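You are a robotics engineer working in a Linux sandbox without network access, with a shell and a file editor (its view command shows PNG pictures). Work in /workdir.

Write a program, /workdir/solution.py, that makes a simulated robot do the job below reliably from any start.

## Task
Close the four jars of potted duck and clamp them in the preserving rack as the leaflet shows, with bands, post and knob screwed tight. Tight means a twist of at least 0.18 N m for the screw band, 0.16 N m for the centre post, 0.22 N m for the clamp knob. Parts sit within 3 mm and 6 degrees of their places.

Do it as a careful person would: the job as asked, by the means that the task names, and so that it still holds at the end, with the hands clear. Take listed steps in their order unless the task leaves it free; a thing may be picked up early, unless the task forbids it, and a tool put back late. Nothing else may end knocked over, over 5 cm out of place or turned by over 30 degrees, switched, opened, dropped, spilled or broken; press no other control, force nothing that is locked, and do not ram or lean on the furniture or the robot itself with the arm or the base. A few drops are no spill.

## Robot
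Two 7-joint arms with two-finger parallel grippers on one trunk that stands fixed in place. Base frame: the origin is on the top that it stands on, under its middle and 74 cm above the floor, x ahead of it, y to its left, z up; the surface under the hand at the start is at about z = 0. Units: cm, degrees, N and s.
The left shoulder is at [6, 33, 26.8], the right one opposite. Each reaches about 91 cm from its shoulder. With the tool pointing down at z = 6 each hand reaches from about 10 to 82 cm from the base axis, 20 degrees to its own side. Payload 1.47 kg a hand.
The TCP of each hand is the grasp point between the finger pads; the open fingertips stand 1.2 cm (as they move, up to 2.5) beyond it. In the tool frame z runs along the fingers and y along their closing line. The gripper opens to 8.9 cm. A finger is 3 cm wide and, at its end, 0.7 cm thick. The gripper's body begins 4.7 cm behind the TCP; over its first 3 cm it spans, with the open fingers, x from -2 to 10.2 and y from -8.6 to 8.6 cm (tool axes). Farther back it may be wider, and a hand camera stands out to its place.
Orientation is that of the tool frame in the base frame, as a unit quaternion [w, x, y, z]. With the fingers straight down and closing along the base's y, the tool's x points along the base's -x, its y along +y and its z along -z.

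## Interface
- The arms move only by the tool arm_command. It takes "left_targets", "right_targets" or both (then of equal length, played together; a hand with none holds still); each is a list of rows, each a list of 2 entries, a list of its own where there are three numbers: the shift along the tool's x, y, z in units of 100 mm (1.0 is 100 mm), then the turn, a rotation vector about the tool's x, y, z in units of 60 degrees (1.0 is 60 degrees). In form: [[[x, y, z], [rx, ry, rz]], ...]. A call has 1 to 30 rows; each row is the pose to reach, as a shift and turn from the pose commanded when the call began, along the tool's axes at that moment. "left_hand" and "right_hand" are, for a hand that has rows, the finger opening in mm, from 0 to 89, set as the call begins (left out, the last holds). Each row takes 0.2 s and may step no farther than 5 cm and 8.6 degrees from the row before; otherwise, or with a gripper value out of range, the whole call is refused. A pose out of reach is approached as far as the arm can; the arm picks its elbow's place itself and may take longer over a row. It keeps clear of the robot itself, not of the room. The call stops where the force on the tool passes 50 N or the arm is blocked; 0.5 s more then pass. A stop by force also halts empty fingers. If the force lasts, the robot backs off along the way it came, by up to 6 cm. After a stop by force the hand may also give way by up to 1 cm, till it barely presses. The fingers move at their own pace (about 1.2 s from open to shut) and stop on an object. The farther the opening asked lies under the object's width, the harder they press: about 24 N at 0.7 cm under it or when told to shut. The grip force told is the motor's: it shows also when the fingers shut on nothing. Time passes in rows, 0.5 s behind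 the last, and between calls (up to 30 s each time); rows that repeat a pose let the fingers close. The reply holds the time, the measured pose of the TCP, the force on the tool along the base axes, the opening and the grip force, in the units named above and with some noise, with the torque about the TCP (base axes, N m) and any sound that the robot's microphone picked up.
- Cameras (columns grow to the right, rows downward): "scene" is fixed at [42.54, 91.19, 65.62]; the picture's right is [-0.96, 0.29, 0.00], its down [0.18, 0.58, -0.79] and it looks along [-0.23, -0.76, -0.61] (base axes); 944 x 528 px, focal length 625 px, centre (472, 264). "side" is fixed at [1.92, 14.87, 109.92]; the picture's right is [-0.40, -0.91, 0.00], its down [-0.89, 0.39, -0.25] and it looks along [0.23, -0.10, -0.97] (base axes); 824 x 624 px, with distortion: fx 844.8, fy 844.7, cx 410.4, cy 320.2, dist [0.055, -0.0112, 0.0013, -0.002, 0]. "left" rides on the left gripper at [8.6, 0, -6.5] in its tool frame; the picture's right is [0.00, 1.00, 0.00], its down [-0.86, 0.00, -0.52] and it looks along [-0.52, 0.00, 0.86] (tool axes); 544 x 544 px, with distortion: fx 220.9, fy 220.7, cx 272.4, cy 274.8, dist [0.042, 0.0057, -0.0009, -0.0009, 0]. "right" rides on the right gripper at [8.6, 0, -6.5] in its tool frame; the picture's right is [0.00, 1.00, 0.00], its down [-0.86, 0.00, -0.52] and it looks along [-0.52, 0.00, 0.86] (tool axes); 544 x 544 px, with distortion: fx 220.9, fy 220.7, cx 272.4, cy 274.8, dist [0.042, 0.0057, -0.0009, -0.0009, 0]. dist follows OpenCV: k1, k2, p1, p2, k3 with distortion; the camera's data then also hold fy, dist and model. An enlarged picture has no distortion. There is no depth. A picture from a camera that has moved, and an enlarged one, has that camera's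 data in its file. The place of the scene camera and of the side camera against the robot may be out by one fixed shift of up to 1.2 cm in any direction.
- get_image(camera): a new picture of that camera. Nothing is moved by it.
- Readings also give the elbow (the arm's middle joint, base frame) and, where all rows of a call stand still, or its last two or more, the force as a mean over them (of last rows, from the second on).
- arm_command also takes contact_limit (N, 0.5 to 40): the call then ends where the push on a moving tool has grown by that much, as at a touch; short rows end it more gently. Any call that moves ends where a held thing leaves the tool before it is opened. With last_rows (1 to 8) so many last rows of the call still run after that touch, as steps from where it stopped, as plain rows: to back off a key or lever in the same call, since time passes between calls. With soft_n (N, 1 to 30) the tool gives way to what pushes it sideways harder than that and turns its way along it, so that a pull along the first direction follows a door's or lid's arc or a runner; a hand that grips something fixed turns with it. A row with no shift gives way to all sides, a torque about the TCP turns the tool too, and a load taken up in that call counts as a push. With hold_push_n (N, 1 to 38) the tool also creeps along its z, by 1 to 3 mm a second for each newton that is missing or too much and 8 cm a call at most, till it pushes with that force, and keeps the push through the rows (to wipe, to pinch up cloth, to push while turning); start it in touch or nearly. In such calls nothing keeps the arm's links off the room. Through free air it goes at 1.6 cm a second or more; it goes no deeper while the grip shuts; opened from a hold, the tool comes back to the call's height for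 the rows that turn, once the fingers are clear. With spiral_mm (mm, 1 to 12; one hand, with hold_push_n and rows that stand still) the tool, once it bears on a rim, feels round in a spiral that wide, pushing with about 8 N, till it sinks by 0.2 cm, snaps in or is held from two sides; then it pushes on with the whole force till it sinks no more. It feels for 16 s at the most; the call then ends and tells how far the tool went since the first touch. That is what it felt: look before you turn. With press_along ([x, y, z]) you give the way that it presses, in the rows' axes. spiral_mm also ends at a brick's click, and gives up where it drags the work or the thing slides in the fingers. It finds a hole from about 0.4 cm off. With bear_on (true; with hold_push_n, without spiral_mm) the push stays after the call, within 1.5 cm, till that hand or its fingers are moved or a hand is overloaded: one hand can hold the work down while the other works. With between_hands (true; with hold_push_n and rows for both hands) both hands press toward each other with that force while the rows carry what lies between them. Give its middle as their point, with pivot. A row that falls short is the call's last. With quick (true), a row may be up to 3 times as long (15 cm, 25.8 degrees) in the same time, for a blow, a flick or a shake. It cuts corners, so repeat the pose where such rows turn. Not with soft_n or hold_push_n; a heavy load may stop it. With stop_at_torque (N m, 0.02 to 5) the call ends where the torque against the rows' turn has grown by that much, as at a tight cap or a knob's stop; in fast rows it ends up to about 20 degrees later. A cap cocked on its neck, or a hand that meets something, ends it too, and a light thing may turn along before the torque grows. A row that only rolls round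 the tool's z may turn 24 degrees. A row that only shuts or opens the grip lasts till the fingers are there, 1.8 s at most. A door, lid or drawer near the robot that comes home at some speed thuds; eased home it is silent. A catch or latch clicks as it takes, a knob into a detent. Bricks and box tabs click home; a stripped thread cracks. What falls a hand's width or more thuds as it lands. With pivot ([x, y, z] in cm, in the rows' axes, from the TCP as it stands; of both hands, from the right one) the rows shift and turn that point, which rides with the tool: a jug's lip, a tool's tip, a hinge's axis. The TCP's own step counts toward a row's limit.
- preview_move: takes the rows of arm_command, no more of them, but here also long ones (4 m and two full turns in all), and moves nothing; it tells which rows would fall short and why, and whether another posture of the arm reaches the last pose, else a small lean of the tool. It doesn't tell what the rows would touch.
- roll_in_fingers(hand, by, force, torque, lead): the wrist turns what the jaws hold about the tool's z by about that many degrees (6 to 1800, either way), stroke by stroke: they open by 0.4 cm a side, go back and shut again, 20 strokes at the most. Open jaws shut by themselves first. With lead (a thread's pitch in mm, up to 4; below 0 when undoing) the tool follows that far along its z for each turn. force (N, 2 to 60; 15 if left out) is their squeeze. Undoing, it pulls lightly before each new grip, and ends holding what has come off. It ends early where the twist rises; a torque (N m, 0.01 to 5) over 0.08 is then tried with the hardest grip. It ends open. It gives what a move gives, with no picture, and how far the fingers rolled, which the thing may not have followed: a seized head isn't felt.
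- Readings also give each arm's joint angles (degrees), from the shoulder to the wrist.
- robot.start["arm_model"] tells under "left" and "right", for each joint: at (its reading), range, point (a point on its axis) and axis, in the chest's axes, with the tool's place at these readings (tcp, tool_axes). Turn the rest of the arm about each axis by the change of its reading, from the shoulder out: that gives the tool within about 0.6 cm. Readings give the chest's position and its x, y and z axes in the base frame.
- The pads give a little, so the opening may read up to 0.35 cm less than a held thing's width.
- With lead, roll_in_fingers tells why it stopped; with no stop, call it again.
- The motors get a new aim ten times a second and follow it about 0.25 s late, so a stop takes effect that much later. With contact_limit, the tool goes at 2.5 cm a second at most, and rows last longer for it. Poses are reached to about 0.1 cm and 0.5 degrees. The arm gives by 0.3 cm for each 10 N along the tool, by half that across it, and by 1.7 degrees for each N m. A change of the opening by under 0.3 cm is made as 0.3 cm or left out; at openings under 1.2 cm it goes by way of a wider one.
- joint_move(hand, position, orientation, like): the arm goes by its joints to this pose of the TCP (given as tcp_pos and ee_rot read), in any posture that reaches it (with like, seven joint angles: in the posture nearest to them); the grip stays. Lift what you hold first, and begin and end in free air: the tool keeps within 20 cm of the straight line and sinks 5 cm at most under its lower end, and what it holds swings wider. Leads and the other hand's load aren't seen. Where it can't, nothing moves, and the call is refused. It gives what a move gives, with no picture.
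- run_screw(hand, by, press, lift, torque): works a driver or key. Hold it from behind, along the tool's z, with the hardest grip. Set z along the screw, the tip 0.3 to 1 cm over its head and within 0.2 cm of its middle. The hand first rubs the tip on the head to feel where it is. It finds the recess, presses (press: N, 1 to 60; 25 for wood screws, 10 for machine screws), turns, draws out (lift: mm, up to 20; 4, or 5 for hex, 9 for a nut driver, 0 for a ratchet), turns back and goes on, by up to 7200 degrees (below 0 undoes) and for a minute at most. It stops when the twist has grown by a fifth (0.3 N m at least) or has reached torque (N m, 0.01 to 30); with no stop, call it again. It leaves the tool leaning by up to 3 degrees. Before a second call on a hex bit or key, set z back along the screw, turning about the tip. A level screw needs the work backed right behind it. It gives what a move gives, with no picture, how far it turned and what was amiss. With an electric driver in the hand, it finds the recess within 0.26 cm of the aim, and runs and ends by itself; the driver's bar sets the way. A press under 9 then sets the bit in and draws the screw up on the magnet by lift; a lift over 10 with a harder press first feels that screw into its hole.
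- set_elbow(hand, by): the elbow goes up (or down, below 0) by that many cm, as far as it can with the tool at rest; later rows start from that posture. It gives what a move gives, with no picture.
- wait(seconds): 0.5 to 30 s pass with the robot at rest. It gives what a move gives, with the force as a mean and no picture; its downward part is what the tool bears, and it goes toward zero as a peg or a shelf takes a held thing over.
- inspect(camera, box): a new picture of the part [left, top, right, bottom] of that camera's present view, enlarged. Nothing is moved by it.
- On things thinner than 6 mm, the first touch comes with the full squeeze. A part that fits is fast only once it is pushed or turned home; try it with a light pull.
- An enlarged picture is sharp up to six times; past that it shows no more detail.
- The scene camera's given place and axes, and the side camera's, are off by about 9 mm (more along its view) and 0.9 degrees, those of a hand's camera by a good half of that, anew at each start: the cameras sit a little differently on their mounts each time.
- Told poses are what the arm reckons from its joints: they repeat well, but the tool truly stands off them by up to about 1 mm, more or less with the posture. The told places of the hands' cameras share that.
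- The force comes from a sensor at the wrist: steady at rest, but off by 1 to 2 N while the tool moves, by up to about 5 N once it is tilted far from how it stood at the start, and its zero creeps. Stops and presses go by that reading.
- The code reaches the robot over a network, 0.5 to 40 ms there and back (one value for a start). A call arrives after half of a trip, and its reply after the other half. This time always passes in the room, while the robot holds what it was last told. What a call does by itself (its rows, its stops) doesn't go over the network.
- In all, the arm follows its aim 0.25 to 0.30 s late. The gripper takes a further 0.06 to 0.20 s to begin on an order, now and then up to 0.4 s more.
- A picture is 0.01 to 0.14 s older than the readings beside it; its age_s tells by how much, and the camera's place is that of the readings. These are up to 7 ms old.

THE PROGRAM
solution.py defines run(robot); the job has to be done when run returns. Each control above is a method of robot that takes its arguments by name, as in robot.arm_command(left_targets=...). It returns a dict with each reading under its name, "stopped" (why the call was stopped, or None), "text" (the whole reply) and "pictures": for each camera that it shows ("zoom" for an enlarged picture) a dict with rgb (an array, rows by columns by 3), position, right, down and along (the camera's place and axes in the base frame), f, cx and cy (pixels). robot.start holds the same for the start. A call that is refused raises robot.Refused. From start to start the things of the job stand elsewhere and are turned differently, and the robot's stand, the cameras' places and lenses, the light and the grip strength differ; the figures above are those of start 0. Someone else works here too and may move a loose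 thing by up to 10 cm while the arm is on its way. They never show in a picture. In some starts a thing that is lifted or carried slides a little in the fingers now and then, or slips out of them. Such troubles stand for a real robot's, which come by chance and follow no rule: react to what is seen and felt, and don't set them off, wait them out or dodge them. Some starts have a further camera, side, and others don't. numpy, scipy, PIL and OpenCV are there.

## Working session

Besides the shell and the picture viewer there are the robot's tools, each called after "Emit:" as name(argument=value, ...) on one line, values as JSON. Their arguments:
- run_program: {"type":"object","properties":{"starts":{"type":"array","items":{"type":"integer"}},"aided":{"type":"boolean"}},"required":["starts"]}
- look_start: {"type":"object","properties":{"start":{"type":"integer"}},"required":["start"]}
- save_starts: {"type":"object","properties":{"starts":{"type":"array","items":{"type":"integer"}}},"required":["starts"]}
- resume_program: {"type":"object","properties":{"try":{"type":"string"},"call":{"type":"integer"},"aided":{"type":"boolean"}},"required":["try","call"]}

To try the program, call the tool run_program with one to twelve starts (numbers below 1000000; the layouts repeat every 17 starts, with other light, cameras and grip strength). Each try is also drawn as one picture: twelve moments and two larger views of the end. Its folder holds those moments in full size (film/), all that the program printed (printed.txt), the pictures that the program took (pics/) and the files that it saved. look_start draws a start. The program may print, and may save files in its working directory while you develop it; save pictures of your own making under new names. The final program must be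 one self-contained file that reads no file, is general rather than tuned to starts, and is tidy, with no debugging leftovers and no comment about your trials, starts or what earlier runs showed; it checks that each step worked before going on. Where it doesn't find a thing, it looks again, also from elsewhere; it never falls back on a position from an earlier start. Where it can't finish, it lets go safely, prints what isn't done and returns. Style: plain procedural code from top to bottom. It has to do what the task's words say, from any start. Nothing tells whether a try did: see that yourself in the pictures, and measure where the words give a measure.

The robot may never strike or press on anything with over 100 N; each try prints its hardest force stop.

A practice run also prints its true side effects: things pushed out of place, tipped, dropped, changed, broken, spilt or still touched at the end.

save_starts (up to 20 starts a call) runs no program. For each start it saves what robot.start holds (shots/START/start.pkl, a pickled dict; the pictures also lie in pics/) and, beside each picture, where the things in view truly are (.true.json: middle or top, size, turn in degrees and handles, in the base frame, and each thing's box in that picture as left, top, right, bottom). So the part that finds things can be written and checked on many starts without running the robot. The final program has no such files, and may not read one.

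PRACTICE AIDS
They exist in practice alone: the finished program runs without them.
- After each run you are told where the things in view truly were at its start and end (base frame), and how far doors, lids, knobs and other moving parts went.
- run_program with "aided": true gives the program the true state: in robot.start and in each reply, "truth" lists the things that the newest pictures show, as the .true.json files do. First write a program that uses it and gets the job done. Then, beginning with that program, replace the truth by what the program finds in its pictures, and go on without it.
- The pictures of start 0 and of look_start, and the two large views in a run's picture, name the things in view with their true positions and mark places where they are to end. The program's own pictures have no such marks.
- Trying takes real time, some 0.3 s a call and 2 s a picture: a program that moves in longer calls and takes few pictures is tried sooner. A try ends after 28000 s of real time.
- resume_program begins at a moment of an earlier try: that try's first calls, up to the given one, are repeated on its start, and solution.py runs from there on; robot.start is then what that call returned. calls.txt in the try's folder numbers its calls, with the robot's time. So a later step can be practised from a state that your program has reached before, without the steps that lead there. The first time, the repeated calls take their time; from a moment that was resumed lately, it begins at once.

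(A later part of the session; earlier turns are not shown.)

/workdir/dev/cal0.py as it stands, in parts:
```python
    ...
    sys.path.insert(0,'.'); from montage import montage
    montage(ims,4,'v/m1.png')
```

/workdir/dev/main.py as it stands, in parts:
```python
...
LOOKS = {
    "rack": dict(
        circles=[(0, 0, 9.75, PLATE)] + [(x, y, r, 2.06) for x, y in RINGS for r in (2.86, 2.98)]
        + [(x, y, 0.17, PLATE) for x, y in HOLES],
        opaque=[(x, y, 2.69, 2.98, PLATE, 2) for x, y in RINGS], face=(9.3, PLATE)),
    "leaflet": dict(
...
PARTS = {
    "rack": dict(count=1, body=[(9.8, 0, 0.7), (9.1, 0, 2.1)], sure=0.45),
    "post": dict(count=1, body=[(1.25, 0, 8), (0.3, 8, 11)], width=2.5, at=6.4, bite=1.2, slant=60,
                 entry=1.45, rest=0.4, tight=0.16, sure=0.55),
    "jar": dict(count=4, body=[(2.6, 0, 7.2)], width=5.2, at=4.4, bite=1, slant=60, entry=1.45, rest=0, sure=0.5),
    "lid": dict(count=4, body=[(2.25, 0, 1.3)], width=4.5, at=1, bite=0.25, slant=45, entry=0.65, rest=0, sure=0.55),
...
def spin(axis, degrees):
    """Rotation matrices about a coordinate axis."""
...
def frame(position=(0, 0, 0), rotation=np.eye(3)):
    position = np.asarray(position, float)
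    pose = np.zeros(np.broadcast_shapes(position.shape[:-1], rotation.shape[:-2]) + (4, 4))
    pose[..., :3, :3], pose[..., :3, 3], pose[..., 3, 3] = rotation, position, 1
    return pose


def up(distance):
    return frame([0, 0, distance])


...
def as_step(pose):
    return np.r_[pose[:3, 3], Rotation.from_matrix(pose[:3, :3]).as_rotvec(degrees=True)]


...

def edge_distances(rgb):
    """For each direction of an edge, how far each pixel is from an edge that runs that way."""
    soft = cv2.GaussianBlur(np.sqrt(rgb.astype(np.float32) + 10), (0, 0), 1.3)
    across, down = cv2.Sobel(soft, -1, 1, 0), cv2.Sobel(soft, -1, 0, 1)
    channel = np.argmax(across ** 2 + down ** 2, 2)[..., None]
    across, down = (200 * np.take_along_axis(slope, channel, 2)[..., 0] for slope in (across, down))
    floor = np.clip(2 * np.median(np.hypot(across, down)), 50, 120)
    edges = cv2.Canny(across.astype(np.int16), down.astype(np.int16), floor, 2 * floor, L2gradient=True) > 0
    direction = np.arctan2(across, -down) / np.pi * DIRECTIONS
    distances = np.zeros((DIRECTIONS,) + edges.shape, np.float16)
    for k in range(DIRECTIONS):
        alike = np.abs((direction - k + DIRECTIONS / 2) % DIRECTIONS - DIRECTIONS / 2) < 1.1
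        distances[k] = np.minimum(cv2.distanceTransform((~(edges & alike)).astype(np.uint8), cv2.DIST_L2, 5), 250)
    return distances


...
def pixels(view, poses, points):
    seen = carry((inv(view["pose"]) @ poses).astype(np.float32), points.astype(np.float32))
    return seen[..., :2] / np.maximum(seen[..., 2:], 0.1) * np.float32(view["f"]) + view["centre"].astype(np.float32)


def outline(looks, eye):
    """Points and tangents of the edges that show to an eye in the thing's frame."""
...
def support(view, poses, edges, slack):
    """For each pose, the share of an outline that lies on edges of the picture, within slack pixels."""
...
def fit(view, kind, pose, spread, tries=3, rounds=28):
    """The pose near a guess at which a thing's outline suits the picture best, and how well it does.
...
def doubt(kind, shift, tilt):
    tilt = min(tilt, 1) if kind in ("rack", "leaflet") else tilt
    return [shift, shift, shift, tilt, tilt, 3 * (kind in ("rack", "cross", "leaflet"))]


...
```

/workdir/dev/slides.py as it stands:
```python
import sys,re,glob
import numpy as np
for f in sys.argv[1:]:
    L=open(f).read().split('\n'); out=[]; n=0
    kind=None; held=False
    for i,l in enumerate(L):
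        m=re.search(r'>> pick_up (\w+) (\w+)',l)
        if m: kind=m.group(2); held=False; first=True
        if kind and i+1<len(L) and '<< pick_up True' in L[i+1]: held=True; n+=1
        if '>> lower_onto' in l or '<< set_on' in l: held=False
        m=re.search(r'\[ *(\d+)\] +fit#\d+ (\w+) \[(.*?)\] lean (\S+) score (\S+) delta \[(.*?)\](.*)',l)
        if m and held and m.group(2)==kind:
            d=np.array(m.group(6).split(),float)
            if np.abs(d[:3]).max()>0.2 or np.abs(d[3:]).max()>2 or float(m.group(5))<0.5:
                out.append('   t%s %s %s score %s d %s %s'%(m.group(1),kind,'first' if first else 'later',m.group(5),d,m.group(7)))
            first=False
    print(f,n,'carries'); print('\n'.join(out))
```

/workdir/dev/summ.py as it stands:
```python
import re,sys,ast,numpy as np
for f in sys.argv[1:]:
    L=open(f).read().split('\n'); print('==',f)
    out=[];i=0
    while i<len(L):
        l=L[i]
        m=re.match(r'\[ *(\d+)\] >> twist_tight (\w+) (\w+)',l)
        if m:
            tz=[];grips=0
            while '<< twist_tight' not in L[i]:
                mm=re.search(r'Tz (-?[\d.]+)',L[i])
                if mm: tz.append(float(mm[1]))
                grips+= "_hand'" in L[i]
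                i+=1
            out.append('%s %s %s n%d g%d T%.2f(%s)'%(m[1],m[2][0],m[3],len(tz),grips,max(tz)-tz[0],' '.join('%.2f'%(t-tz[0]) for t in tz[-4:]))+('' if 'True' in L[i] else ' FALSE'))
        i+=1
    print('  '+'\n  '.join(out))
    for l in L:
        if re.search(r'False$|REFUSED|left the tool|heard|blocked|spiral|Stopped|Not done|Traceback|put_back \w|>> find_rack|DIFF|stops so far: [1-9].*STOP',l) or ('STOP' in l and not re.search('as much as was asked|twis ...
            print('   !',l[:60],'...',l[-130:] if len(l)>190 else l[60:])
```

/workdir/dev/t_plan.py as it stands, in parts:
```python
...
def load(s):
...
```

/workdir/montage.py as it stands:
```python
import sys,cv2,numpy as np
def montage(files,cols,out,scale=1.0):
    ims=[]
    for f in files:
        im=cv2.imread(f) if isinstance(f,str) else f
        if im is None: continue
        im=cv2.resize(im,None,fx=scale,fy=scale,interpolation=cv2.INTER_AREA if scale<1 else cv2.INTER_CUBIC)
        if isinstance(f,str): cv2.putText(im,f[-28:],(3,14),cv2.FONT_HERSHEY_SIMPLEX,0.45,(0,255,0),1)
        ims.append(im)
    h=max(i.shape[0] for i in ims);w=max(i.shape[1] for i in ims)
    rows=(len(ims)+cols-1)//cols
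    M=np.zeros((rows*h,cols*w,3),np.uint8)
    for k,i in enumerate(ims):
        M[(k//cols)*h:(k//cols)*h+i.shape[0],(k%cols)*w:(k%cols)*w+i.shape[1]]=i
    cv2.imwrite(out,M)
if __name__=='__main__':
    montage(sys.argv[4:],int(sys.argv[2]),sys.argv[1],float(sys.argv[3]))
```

```bash
cd /workdir; python3 dev/summ.py runs/024_*/printed.txt | cut -c1-230; python3 dev/slides.py runs/024_*/printed.txt | grep -v '^$' | cut -c1-160
```

```text
== runs/024_start108/printed.txt
  321 l post n4 g1 T0.25(0.00 -0.03 0.18 0.25)
  1182 r band n4 g1 T0.30(0.00 0.02 0.21 0.30)
  1232 r band n4 g1 T0.33(0.00 0.02 0.15 0.33)
  1288 l band n5 g1 T0.47(0.00 0.19 0.20 0.47)
  1339 l band n5 g1 T0.32(-0.06 0.21 0.24 0.32)
  1627 l knob n7 g1 T0.32(0.24 0.25 0.26 0.32)
   ! [ 491] << pick_up False ... 
   ! [ 684] joint l  [30.24, 4.84, 22.01] q [35, -2, 16, 118, -2, ...  83, -4] gap 4.44 F [-1.1, -0.2, 0.5] Tz -0.06  DIFF 20  
   ! [1354] joint l  [27.97, 74.04, 36.02] q [-35, -2, -26, 98, - ... 1, 85, 1] gap 6.29 F [-0.5, 1.5, -0.2] Tz 0.01  DIFF 18  
   ! [1362] joint r  [27.99, -74.05, 36.08] q [-68, -2, 6, 98, 0, ...  85, 0] gap 7.22 F [-0.5, -0.2, -0.4] Tz 0.02  DIFF 16  
   ! [1386] joint r  [28.0, -73.98, 36.01] q [-68, -2, 6, 98, 0,  ... 84, 0] gap 7.22 F [-0.5, -0.1, -0.5] Tz 0.02  DIFF 16  
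== runs/024_start109/printed.txt
  321 l post n4 g1 T0.28(0.00 -0.01 0.23 0.28)
  1150 r band n4 g1 T0.49(0.00 -0.05 0.24 0.49)
  1202 r band n4 g1 T0.37(0.00 0.01 0.17 0.37)
  1260 l band n4 g1 T0.38(0.00 -0.05 0.19 0.38)
  1313 l band n4 g1 T0.38(0.00 -0.06 0.22 0.38)
  1584 l knob n33 g3 T0.33(0.27 0.30 0.26 0.33)
   ! [ 345] << pick_up False ... 
   ! [ 834] joint r  [50.38, -20.2, 21.99] q [-18, -2, 34, 120, 1 ... , 61, 120] gap 5.72 F [-0.2, 0.1, 0.2] Tz -0.02  DIFF 23  
== runs/024_start110/printed.txt
  308 l post n6 g1 T0.28(0.23 0.23 0.23 0.28)
  1137 r band n4 g1 T0.30(0.00 0.01 0.15 0.30)
  1187 r band n4 g1 T0.41(0.00 0.06 0.22 0.41)
  1245 l band n4 g1 T0.30(0.00 -0.03 0.12 0.30)
  1295 l band n4 g1 T0.44(0.00 0.01 0.13 0.44)
  1580 l knob n10 g1 T0.33(0.26 0.29 0.27 0.33)
   ! [ 690] joint l  [38.31, 6.21, 21.99] q [51, -2, -14, 119, 4, ...  72, 20] gap 4.45 F [-0.2, 0.5, -0.3] Tz 0.03  DIFF 15  
== runs/024_start111/printed.txt
  327 r post n4 g1 T0.27(0.00 -0.01 0.22 0.27)
  1152 r band n4 g1 T0.35(0.00 0.09 0.21 0.35)
  1204 r band n5 g1 T0.44(0.09 0.21 0.23 0.44)
  1262 l band n6 g1 T0.33(0.20 0.21 0.15 0.33)
  1313 l band n5 g1 T0.60(-0.01 0.25 0.24 0.60)
  1626 l knob n12 g1 T0.33(0.26 0.25 0.24 0.33)
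   ! [ 716] arm_c l {'hold_push_n': 6, 'spiral_mm': 3, 'press_alo ... 57] | stopped in row 3 (left hand): it sank and bears again, or is held from two sides; the commanded pose is now the measured one
   ! [1381] arm_c l {'hold_push_n': 6, 'spiral_mm': 3, 'press_alo ... 74] | stopped in row 3 (left hand): it sank and bears again, or is held from two sides; the commanded pose is now the measured one
   ! [1400] << pick_up False ... 
== runs/024_start112/printed.txt
  334 r post n4 g1 T0.26(0.00 -0.01 0.17 0.26)
  1152 r band n4 g1 T0.28(0.00 0.07 0.15 0.28)
  1201 r band n4 g1 T0.32(0.00 0.00 0.20 0.32)
  1257 l band n4 g1 T0.27(0.00 -0.06 0.15 0.27)
  1307 l band n4 g1 T0.41(0.00 0.06 0.15 0.41)
  1582 l knob n16 g1 T0.34(0.30 0.31 0.28 0.34)
== runs/024_start113/printed.txt
  325 r post n4 g1 T0.26(0.00 -0.01 0.18 0.26)
  1168 r band n4 g1 T0.31(0.00 -0.08 0.11 0.31)
  1221 r band n4 g1 T0.29(0.00 0.02 0.22 0.29)
  1276 l band n5 g1 T0.28(0.14 0.24 0.25 0.28)
  1329 l band n4 g1 T0.29(0.00 0.03 0.23 0.29)
  1610 l knob n9 g1 T0.35(0.26 0.23 0.23 0.35)
== runs/024_start114/printed.txt
  335 l post n4 g1 T0.30(0.00 -0.01 0.21 0.30)
  1186 r band n4 g1 T0.30(0.00 -0.12 0.20 0.30)
  1241 r band n4 g1 T0.30(0.00 0.01 0.20 0.30)
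  1301 l band n3 g1 T0.27(0.00 0.01 0.27)
  1350 l band n4 g1 T0.35(0.00 -0.10 0.15 0.35)
  1643 l knob n27 g3 T0.30(0.00 0.15 0.28 0.30)
   ! [ 561] << pick_up False ... 
   ! [1314] joint l  [27.96, 74.02, 36.02] q [-69, -2, 7, 98, 0,  ... 84, 0] gap 6.33 F [-0.2, -0.5, 0.1] Tz -0.01  DIFF 16  
   ! [1321] joint l  [27.98, 74.02, 36.0] q [-69, -2, 7, 98, 0, 8 ... 4, 0] gap 6.33 F [0.0, -0.6, 0.2] Tz -0.01  DIFF 16  
== runs/024_start115/printed.txt
  327 l post n4 g1 T0.28(0.00 -0.02 0.18 0.28)
  1161 r band n4 g1 T0.39(0.00 -0.02 0.24 0.39)
  1219 r band n4 g1 T0.40(0.00 -0.09 0.26 0.40)
  1275 l band n6 g1 T0.38(0.19 0.05 0.16 0.38)
  1326 l band n4 g1 T0.27(0.00 0.01 0.13 0.27)
  1611 r knob n24 g3 T0.31(0.00 0.28 0.24 0.31)
runs/024_start108/printed.txt 15 carries
runs/024_start109/printed.txt 15 carries
runs/024_start110/printed.txt 15 carries
runs/024_start111/printed.txt 15 carries
   t704 lid later score 0.65 d [ 0.24 -0.02 -0.01  0.01  0.07 -0.  ]  
runs/024_start112/printed.txt 15 carries
   t948 band first score 0.81 d [ 0.02  0.02 -0.97 -0.04 -0.36  0.  ]  
   t1354 cross later score 0.67 d [ 0.05 -0.03 -0.35 -0.54  0.25 -1.5 ]  
runs/024_start113/printed.txt 15 carries
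   t509 jar later score 0.49 d [ 0.    0.06 -0.04  0.27  0.02 -0.  ]  
   t721 lid first score 0.74 d [ 0.24 -0.07 -0.01 -0.24 -0.67 -0.  ]  
runs/024_start114/printed.txt 15 carries
runs/024_start115/printed.txt 15 carries
```

```bash
cd /workdir; cat dev/t_plan.py; cat dev/t_tight.py; ls dev; python3 - <<'E'
import pickle
d=pickle.load(open('runs/022_start0/d03_lid_close1.pkl','rb')); print(d['f'],d['centre']); print(d['truth'][:3])
E
for f in runs/02[34]_*/printed.txt; do awk '/>> lower_onto/{g=$0} /contact_limit.: [47]}/{l=$0} /<< lower_onto/{print substr(g,1,70) " | " substr(l,1,125)}' $f | sed -n 6,9p; done | cut -c1-200 | head -24
```

```text
import sys,pickle,json,glob,time; sys.path.insert(0,'dev')
from main import *
import main
np.set_printoptions(precision=1,suppress=True,linewidth=200)
KIND={'preserving rack':'rack','potted duck jar':'jar','glass lid':'lid','hold-down cross':'cross','screw band':'band','centre post':'post','clamp knob':'knob'}
class R: pass
def load(s):
    r=R(); r.start=pickle.load(open(f'shots/{s}/start.pkl','rb')); begin(r)
    for f in glob.glob(f'shots/{s}/pics/*.true.json'):
        for t in json.load(open(f))['things']:
            k=KIND[t['name']]; h=PARTS[k]['body'][-1][2]
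            p=frame(t['centre'],spin(Z,t['yaw']))@up(-h/2)
            if not any(e['kind']==k and norm(e['pose'][:3,3]-p[:3,3])<1 for e in things):
                things.append(dict(kind=k,pose=p,score=1,fitted=False,failures=[]))
    rack=known('rack')[0]
    things.append(dict(kind='leaflet',pose=frame([min(max(rack['pose'][0,3]+17,48),54),rack['pose'][1,3],0]),score=1,fitted=False,failures=[]))
    return rack
def inst(kind,seat,off):
    goal=seat['pose']@off; t0=time.time()
    plans=[(*choose_hold(t,goal),t) for t in known(kind)]
    if not plans: print('  none',kind); return dict(pose=goal)
    c,p,t=min(plans,key=lambda e:e[0])
    if p is None: print('  INFEASIBLE',kind,t['pose'][:3,3])
    else: print('  %s%s %s c%.0f p%.0f'%(kind,t['pose'][:2,3],p[0][0],c,180-lean(p[1])),'%.0fs'%(time.time()-t0),end=';')
    t['pose']=goal; t['fitted']=True
    if kind in('post','band','knob'):
        print(' turn',['%.0f'%plan_hold(h,t,0,180 if kind=='band' else 90)[0] for h in SIDE],end=';')
    return t
if __name__=='__main__':
  for s in map(int,sys.argv[1:]):
    rack=load(s); print('start',s,rack['pose'][:2,3],len(things))
    post=inst('post',rack,up(PLATE))
    jars=[inst('jar',rack,frame([x,y,PLATE])) for x,y in RINGS];print()
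    lids=[inst('lid',j,up(6.56)) for j in jars];print()
    bands=[inst('band',l,up(-0.51)) for l in lids];print()
    cross=inst('cross',post,up(8.14)); inst('knob',cross,up(1.8));print()
import sys; sys.path.insert(0,'dev')
from t_plan import *
for s in map(int,sys.argv[1:]):
    rack=load(s); out='start %d %s'%(s,rack['pose'][:2,3]); t0=time.time()
    known('post')[0].update(pose=rack['pose']@up(PLATE),fitted=True)
    js=known('jar');ls=known('lid');bs=known('band')
    for (x,y),j,l,b in zip(RINGS,js,ls,bs):
        j.update(pose=rack['pose']@frame([x,y,PLATE]),fitted=True); l.update(pose=j['pose']@up(6.56),fitted=True); b.update(pose=j['pose']@up(6.05),fitted=True)
    for j,b in zip(js,bs):
        p=plan_tightening(rack,j,b)
        if p is None: out+=' | NONE'; continue
        h=b['pose']@p[1]
        out+=' | %s from %.0f (out %.0f) p%.0f'%(p[0][0],bearing((0,0),-h[:3,2]),bearing(rack['pose'][:3,3],j['pose'][:3,3]),180-lean(p[3]))
    print(out,'%.0fs'%(time.time()-t0),flush=True)
base.py
cal0.py
cal1.py
k2.py
kin.py
kin2.py
kin3.py
m_left0.npy
main.py
main_017.py
main_020.py
main_021.py
main_024.py
main_v1.py
meas.py
mounts.pkl
see.py
slides.py
summ.py
t_cal.py
t_fit.py
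t_geo.py
t_lid.py
t_near.py
t_plan.py
t_ref.py
t_refuse.py
t_sur.py
t_sur2.py
t_tight.py
trace.py
x1.py
x2.py
1309.1 [280.  570.5]
[{'name': 'preserving rack', 'centre': [31.8, 17.0, 1.0], 'size': [19.6, 19.6, 2.0], 'yaw': -80.0, 'tilt': 0, 'foot_top_z': [0.0, 2.1]}, {'name': 'potted duck jar', 'centre': [19.6, 44.8, 4.5], 'size': [5.2, 5.2, 7.2], 'yaw': -24.0, 'tilt': 0, 'foot_top_z': [0.9, 8.1]}, {'name': 'glass lid', 'centre': [11.4, -6.2, 0.7], 'size': [4.5, 4.5, 1.3], 'yaw': -13.0, 'tilt': 0, 'foot_top_z': [0.0, 1.3]}]
[ 641] >> lower_onto left goal [39.08 24.59  7.23] | [ 646] arm_c l {'contact_limit': 4} [39.06, 24.54, 10.35] q [14, -12, 0, 152, 1, 40, 21] gap 4.45 F [-0.3, 0.3, 0.1] Tz 0.02 
[ 711] >> lower_onto right goal [30.51 25.84  7.23] | [ 716] arm_c r {'contact_limit': 4} [30.45, 25.92, 10.39] q [66, 40, 2, 81, -2, 59, -74] gap 4.45 F [-0.1, 0.0, 0.5] Tz 0.02 
[ 764] >> lower_onto left goal [29.41 17.18  7.23] | [ 770] arm_c l {'contact_limit': 4} [30.19, 17.12, 10.27] q [29, -8, -1, 147, 8, 60, 16] gap 4.45 F [-0.3, 0.5, 0.5] Tz 0.02 
[ 808] >> lower_onto left goal [37.88 16.12  7.23] | [ 813] arm_c l {'contact_limit': 4} [38.6, 15.85, 10.25] q [19, 7, 8, 129, 1, 64, 4] gap 4.42 F [-0.6, 0.3, 0.7] Tz 0.01  STO
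[ 607] >> lower_onto right goal [39.07 25.19  7.22] | [ 613] arm_c r {'contact_limit': 4} [39.08, 25.09, 10.39] q [59, 48, 2, 67, -2, 66, 47] gap 4.45 F [1.0, 0.3, 0.3] Tz 0.01  S
[ 663] >> lower_onto left goal [30.45 25.16  7.22] | [ 669] arm_c l {'contact_limit': 4} [30.79, 25.0, 10.35] q [18, -22, -1, 160, 0, 52, 2] gap 4.45 F [-0.5, 0.4, 1.3] Tz 0.03  
[ 713] >> lower_onto right goal [30.39 16.66  7.2 ] | [ 718] arm_c r {'contact_limit': 4} [30.62, 16.99, 10.33] q [64, 32, 0, 92, 1, 66, 4] gap 4.45 F [0.3, -0.5, 2.2] Tz -0.01   
[ 754] >> lower_onto right goal [38.9  16.43  7.24] | [ 760] arm_c r {'contact_limit': 4} [40.07, 16.38, 10.14] q [46, 51, 2, 63, 20, 87, 43] gap 4.45 F [1.4, 0.3, 2.2] Tz 0.03   
[ 594] >> lower_onto left goal [35.19 22.1   7.21] | [ 600] arm_c l {'contact_limit': 4} [35.23, 22.05, 10.39] q [21, -18, -1, 158, 0, 41, -134] gap 4.45 F [-0.1, 0.3, 0.9] Tz 0.
[ 646] >> lower_onto right goal [26.67 20.59  7.21] | [ 651] arm_c r {'contact_limit': 4} [26.7, 20.56, 10.38] q [66, 28, 3, 101, -2, 51, 76] gap 4.45 F [-0.4, 0.0, 3.5] Tz 0.01  
[ 700] >> lower_onto left goal [28.26 12.07  7.24] | [ 706] arm_c l {'contact_limit': 4} [28.44, 11.66, 10.31] q [44, -13, 3, 152, -7, 50, -28] gap 4.41 F [-0.3, -0.1, 0.9] Tz 0.
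[ 750] >> lower_onto right goal [36.71 13.69  7.25] | [ 756] arm_c r {'contact_limit': 4} [37.73, 13.77, 10.11] q [48, 46, 1, 71, 18, 87, 33] gap 4.45 F [0.2, 1.3, 1.1] Tz 0.11  S
[ 590] >> lower_onto left goal [39.81 24.65  7.22] | [ 595] arm_c l {'contact_limit': 4} [39.78, 24.86, 10.4] q [12, -12, 1, 152, 0, 39, 77] gap 4.45 F [0.1, 0.8, 0.3] Tz 0.0  ST
[ 639] >> lower_onto right goal [31.04 24.02  7.23] | [ 644] arm_c r {'contact_limit': 4} [30.99, 24.11, 10.28] q [67, 37, 0, 85, 0, 58, -42] gap 4.39 F [0.4, 0.4, 1.0] Tz -0.01  
[ 708] >> lower_onto left goal [31.81 15.46  7.23] | [ 714] arm_c l {'contact_limit': 4} [31.77, 15.52, 10.25] q [31, -19, 3, 159, 2, 40, 112] gap 4.45 F [-0.2, 0.9, 0.0] Tz 0.0 
[ 755] >> lower_onto right goal [40.17 16.05  7.23] | [ 761] arm_c r {'contact_limit': 4} [41.23, 16.02, 10.12] q [44, 48, 2, 68, 23, 82, 50] gap 4.45 F [0.0, -0.3, 1.5] Tz -0.01 
[ 584] >> lower_onto left goal [38.45 12.22  7.22] | [ 589] arm_c l {'contact_limit': 4} [38.51, 12.27, 10.4] q [33, -4, 0, 144, 1, 40, -100] gap 4.44 F [-0.5, -0.4, 0.3] Tz -0.0
[ 640] >> lower_onto left goal [29.86 11.68  7.22] | [ 645] arm_c l {'contact_limit': 4} [30.1, 11.49, 10.32] q [42, -9, 1, 148, -2, 51, -12] gap 4.44 F [-0.2, 0.0, 0.3] Tz -0.01
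[ 690] >> lower_onto left goal [30.3   3.1   7.23] | [ 695] arm_c l {'contact_limit': 4} [30.29, 3.39, 10.43] q [47, -9, 2, 152, 12, 29, 132] gap 4.4 F [-0.4, -0.5, 0.6] Tz -0.02
[ 733] >> lower_onto left goal [38.96  3.67  7.23] | [ 739] arm_c l {'contact_limit': 4} [39.55, 3.26, 10.3] q [41, 20, 0, 111, 0, 69, 0] gap 4.4 F [-0.4, -0.2, 0.8] Tz -0.03  ST
[ 666] >> lower_onto right goal [43.93 14.43  7.23] | [ 672] arm_c r {'contact_limit': 4} [43.82, 14.43, 10.27] q [49, 34, 3, 91, -2, 55, -142] gap 4.43 F [-0.8, -0.8, 3.5] Tz 0.0
[ 744] >> lower_onto left goal [35.15 14.74  7.24] | [ 749] arm_c l {'contact_limit': 4} [35.16, 14.72, 10.3] q [27, -12, 5, 152, 1, 39, 121] gap 4.43 F [0.1, -0.1, 0.0] Tz 0.01 
[ 789] >> lower_onto left goal [34.93  6.2   7.23] | [ 794] arm_c l {'contact_limit': 4} [34.93, 6.04, 10.31] q [40, -2, 2, 142, 0, 40, 133] gap 4.43 F [0.0, -0.6, 0.0] Tz 0.0  S
[ 849] >> lower_onto left goal [43.62  5.98  7.23] | [ 855] arm_c l {'contact_limit': 4} [43.87, 5.74, 10.37] q [34, 16, 3, 117, -3, 57, -7] gap 4.43 F [0.1, -0.4, 0.0] Tz 0.0  S
```

```bash
cd /workdir; cat > dev/t_und.py <<'E'
import sys,pickle; sys.path.insert(0,'dev')
from main import *
import main
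np.set_printoptions(precision=2,suppress=True,linewidth=200)
def loadv(name):
    d=pickle.load(open(name+'.pkl','rb')); rgb=cv2.imread(name+'.png')[:,:,::-1].copy()
    return dict(pose=d['pose'],f=d['f'],centre=d['centre'],rgb=rgb,distances=edge_distances(rgb),truth=d['truth'])
def draw(view,kind,pose,scale=1,im=None):
    if im is None: im=cv2.resize((255*(view['rgb'][:,:,::-1]/255.)**0.7).astype(np.uint8),None,fx=scale,fy=scale,interpolation=cv2.INTER_CUBIC)
    for u in pixels(view,pose,outline(LOOKS[kind],(inv(pose)@view['pose'])[:3,3])[0]):
        cv2.circle(im,(int(u[0]*scale+scale/2),int(u[1]*scale+scale/2)),1,(255,0,255),-1)
    return im
def edgesim(view): return cv2.cvtColor((255*(view['distances'].min(0)<0.5)).astype(np.uint8),cv2.COLOR_GRAY2BGR)
E
python3 - <<'E'
import sys; sys.path.insert(0,'dev'); sys.path.insert(0,'.')
from t_und import *
from montage import montage
ims=[]
for n in ['022_start0/d03_lid_close1','022_start3/d06_band_close1','022_start0/d08_knob_close1','022_start0/d11_jar_close1']:
    v=loadv('runs/'+n)
    c=slice(110,440) if 'jar' not in n else slice(0,544)
    a=(255*(v['rgb'][:,:,::-1]/255.)**0.7).astype(np.uint8)
    ims+= [cv2.resize(x[c,c],(460,460),interpolation=cv2.INTER_CUBIC) for x in (a,edgesim(v))]
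montage(ims,4,'v/m1.png')
E
```

```text
(no output)
```

View /workdir/v/m1.png

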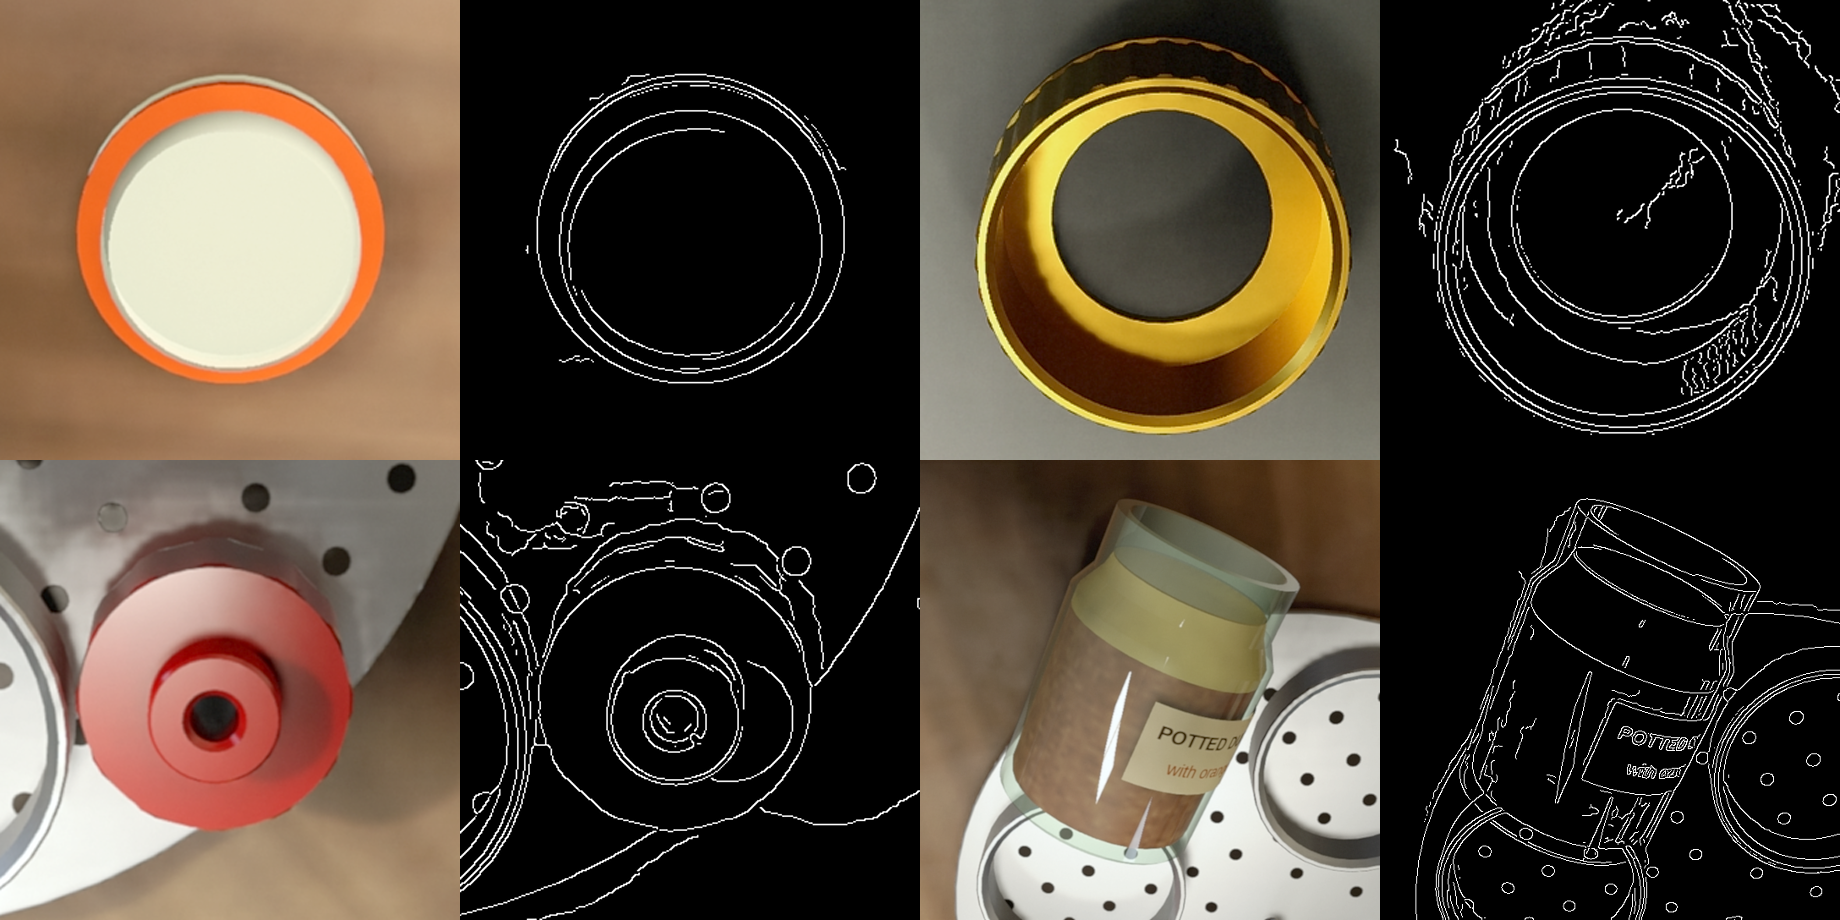

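```bash
cd /workdir; cat > dev/t_und2.py <<'E'
import sys; sys.path.insert(0,'dev'); sys.path.insert(0,'.')
from t_und import *
from montage import montage
U={'lid':dict(circles=[(0,0,2.25,0.64),(0,0,1.87,0.64),(0,0,1.72,0),(0,0,2.22,1.25)],opaque=[(0,0,-1,2.24,0.64,1.25),(0,0,-1,1.85,0.15,0.64)],face=(1,1.3)),
'band':dict(circles=[(0,0,2.52,0),(0,0,2.3,0),(0,0,1.576,1.9),(0,0,2.548,2.04)],walls=[(2.545,0,2)],opaque=[(0,0,1.58,2.5,1.9,2.04),(0,0,2.3,2.54,0,2)],face=(2.05,2.1)),
'knob':dict(circles=[(0,0,1.87,0.7),(0,0,0.86,0),(0,0,0.4,0),(0,0,0.87,0.7),(0,0,1.85,2.1)],opaque=[(0,0,-1,1.85,0.7,2.1),(0,0,-1,0.86,0,0.7)],face=(1.1,2.1))}
S={'lid':['0/d03','3/d02','5/d00'],'band':['3/d06','3/d07','5/d06'],'knob':['0/d08']}
ims=[]
for kind in U:
    LOOKS[kind]=U[kind]; H=PARTS[kind]['body'][-1][2]
    acc=0; rs=np.arange(0.2,2.7,0.02); hs=np.arange(-0.1,H+0.15,0.05)
    for s in S[kind]:
        for c in (0,1):
            v=loadv('runs/022_start%s_%s_close%d'%(s,kind,c))
            t=[t for t in v['truth'] if kind in t['name'] and t['tilt']>170]
            t=min(t,key=lambda t:norm(pixels(v,frame(t['centre']),np.zeros((1,3)))[0]-272))
            p0=frame(t['centre'],spin(X,180))@up(-H/2)
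            p,sc=fit(v,kind,p0,[.2,.2,.03,.3,.3,0])
            p2,sc2=fit(v,kind,p0,doubt(kind,0.4,10))
            print(kind,s,c,'%.2f'%sc,as_step(inv(p0)@p),'free %.2f'%sc2,as_step(inv(p0)@p2))
            if c: ims.append(draw(v,kind,p2)[90:450,90:450])
            m=np.array([[support(v,p,outline(dict(circles=[(0,0,r,h)]),np.array([0,0,50.])),1.5) for r in rs] for h in hs]); acc=acc+m/len(S[kind])/2
    pk=(acc==cv2.dilate(acc,np.ones((5,5))))&(acc>0.3)
    print(sorted([(round(float(acc[i,j]),2),round(rs[j],2),round(hs[i],2)) for i,j in zip(*np.nonzero(pk))],reverse=True))
montage(ims,4,'v/m1.png')
E
OMP_NUM_THREADS=1 python3 dev/t_und2.py | sed 's/np.float64//g'
```

```text
lid 0/d03 0 0.76 [-0.04  0.07 -0.    0.   -0.02 -0.  ] free 0.78 [-0.02  0.03 -0.32  2.14 -1.78 -0.  ]
lid 0/d03 1 0.77 [-0.05  0.06  0.02  0.02 -0.06  0.  ] free 0.79 [-0.06  0.07  0.02  0.82  0.67 -0.  ]
lid 3/d02 0 0.83 [ 0.12  0.12 -0.    0.01 -0.04 -0.  ] free 0.85 [ 0.11  0.12  0.16  1.97 -0.56  0.  ]
lid 3/d02 1 0.83 [ 0.09  0.03 -0.02 -0.   -0.13 -0.  ] free 0.86 [ 0.1   0.03  0.02 -0.28 -0.9   0.  ]
lid 5/d00 0 0.85 [ 0.14  0.05 -0.   -0.    0.02  0.  ] free 0.87 [ 0.16  0.03  0.08 -1.12 -1.62  0.  ]
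lid 5/d00 1 0.84 [ 0.07 -0.01 -0.01 -0.14  0.06 -0.  ] free 0.85 [ 0.06 -0.03 -0.02 -1.14  0.61 -0.  ]
[(0.89, (2.24), (0.6)), (0.77, (1.9), (0.35)), (0.71, (1.88), (0.6)), (0.69, (1.76), (-0.05)), (0.58, (2.24), (1.15)), (0.57, (2.2), (1.4)), (0.54, (1.72), (0.2)), (0.43, (2.34), (1.3)), (0.4, (2.0), (-0.1))]
band 3/d06 0 0.88 [ 0.11  0.05  0.    0.06 -0.21 -0.  ] free 0.90 [ 0.1   0.05  0.08  0.42 -0.52 -0.  ]
band 3/d06 1 0.82 [ 0.09 -0.04  0.02 -0.01  0.02 -0.  ] free 0.86 [ 0.07 -0.04  0.11 -0.81 -0.26  0.  ]
band 3/d07 0 0.86 [ 0.16  0.13  0.    0.02 -0.01  0.  ] free 0.87 [ 0.14  0.14  0.1   0.25 -0.09  0.  ]
band 3/d07 1 0.80 [ 0.04  0.05  0.03 -0.2   0.1  -0.  ] free 0.86 [ 0.03  0.1   0.23  0.15  0.8  -0.  ]
band 5/d06 0 0.89 [ 0.07  0.13  0.01  0.06 -0.09  0.  ] free 0.89 [ 0.06  0.13  0.08 -0.14 -0.48 -0.  ]
band 5/d06 1 0.84 [ 0.04  0.04  0.04  0.01 -0.15  0.  ] free 0.86 [ 0.03  0.04  0.07 -0.4  -0.43 -0.  ]
[(0.93, (1.58), (1.85)), (0.92, (2.52), (0.0)), (0.9, (2.4), (0.0)), (0.85, (2.3), (0.15)), (0.64, (2.4), (0.5)), (0.54, (2.68), (1.0)), (0.52, (2.64), (1.25)), (0.52, (2.26), (1.75)), (0.49, (2.58), (1.85)), (0.48, (2.66), (0.55)), (0.48, (2.6), (1.7)), (0.48, (2.56), (2.0)), (0.48, (2.16), (1.45)), (0.44, (2.12), (1.75)), (0.43, (2.52), (2.2)), (0.42, (2.24), (1.0)), (0.42, (2.18), (2.05)), (0.4, (2.42), (2.2)), (0.39, (2.22), (0.7)), (0.32, (1.78), (0.65))]
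knob 0/d08 0 0.75 [ 0.01 -0.04 -0.01 -0.13 -0.17 -0.  ] free 0.75 [ 0.01 -0.04 -0.   -0.35 -0.17 -0.  ]
knob 0/d08 1 0.82 [-0.02 -0.04 -0.01  0.34 -0.04 -0.  ] free 0.83 [-0.03 -0.    0.07  1.05 -0.05 -0.  ]
[(1.0, (0.32), (0.05)), (0.81, (1.86), (0.65)), (0.77, (0.86), (0.0)), (0.73, (0.42), (-0.05)), (0.52, (0.92), (0.4)), (0.5, (1.02), (0.5)), (0.46, (1.0), (0.7)), (0.45, (2.0), (1.2)), (0.38, (1.94), (1.55)), (0.38, (1.92), (1.8)), (0.37, (1.86), (2.1)), (0.37, (0.76), (0.8)), (0.35, (0.76), (1.3)), (0.34, (0.88), (1.15)), (0.34, (0.86), (1.3)), (0.34, (0.74), (0.65)), (0.33, (2.0), (0.05)), (0.33, (0.74), (1.05)), (0.33, (0.6), (0.8)), (0.32, (2.12), (1.95)), (0.32, (2.12), (1.7)), (0.32, (2.12), (1.55)), (0.32, (0.82), (1.0)), (0.31, (0.84), (1.55)), (0.31, (0.68), (1.4)), (0.31, (0.62), (0.95))]
```

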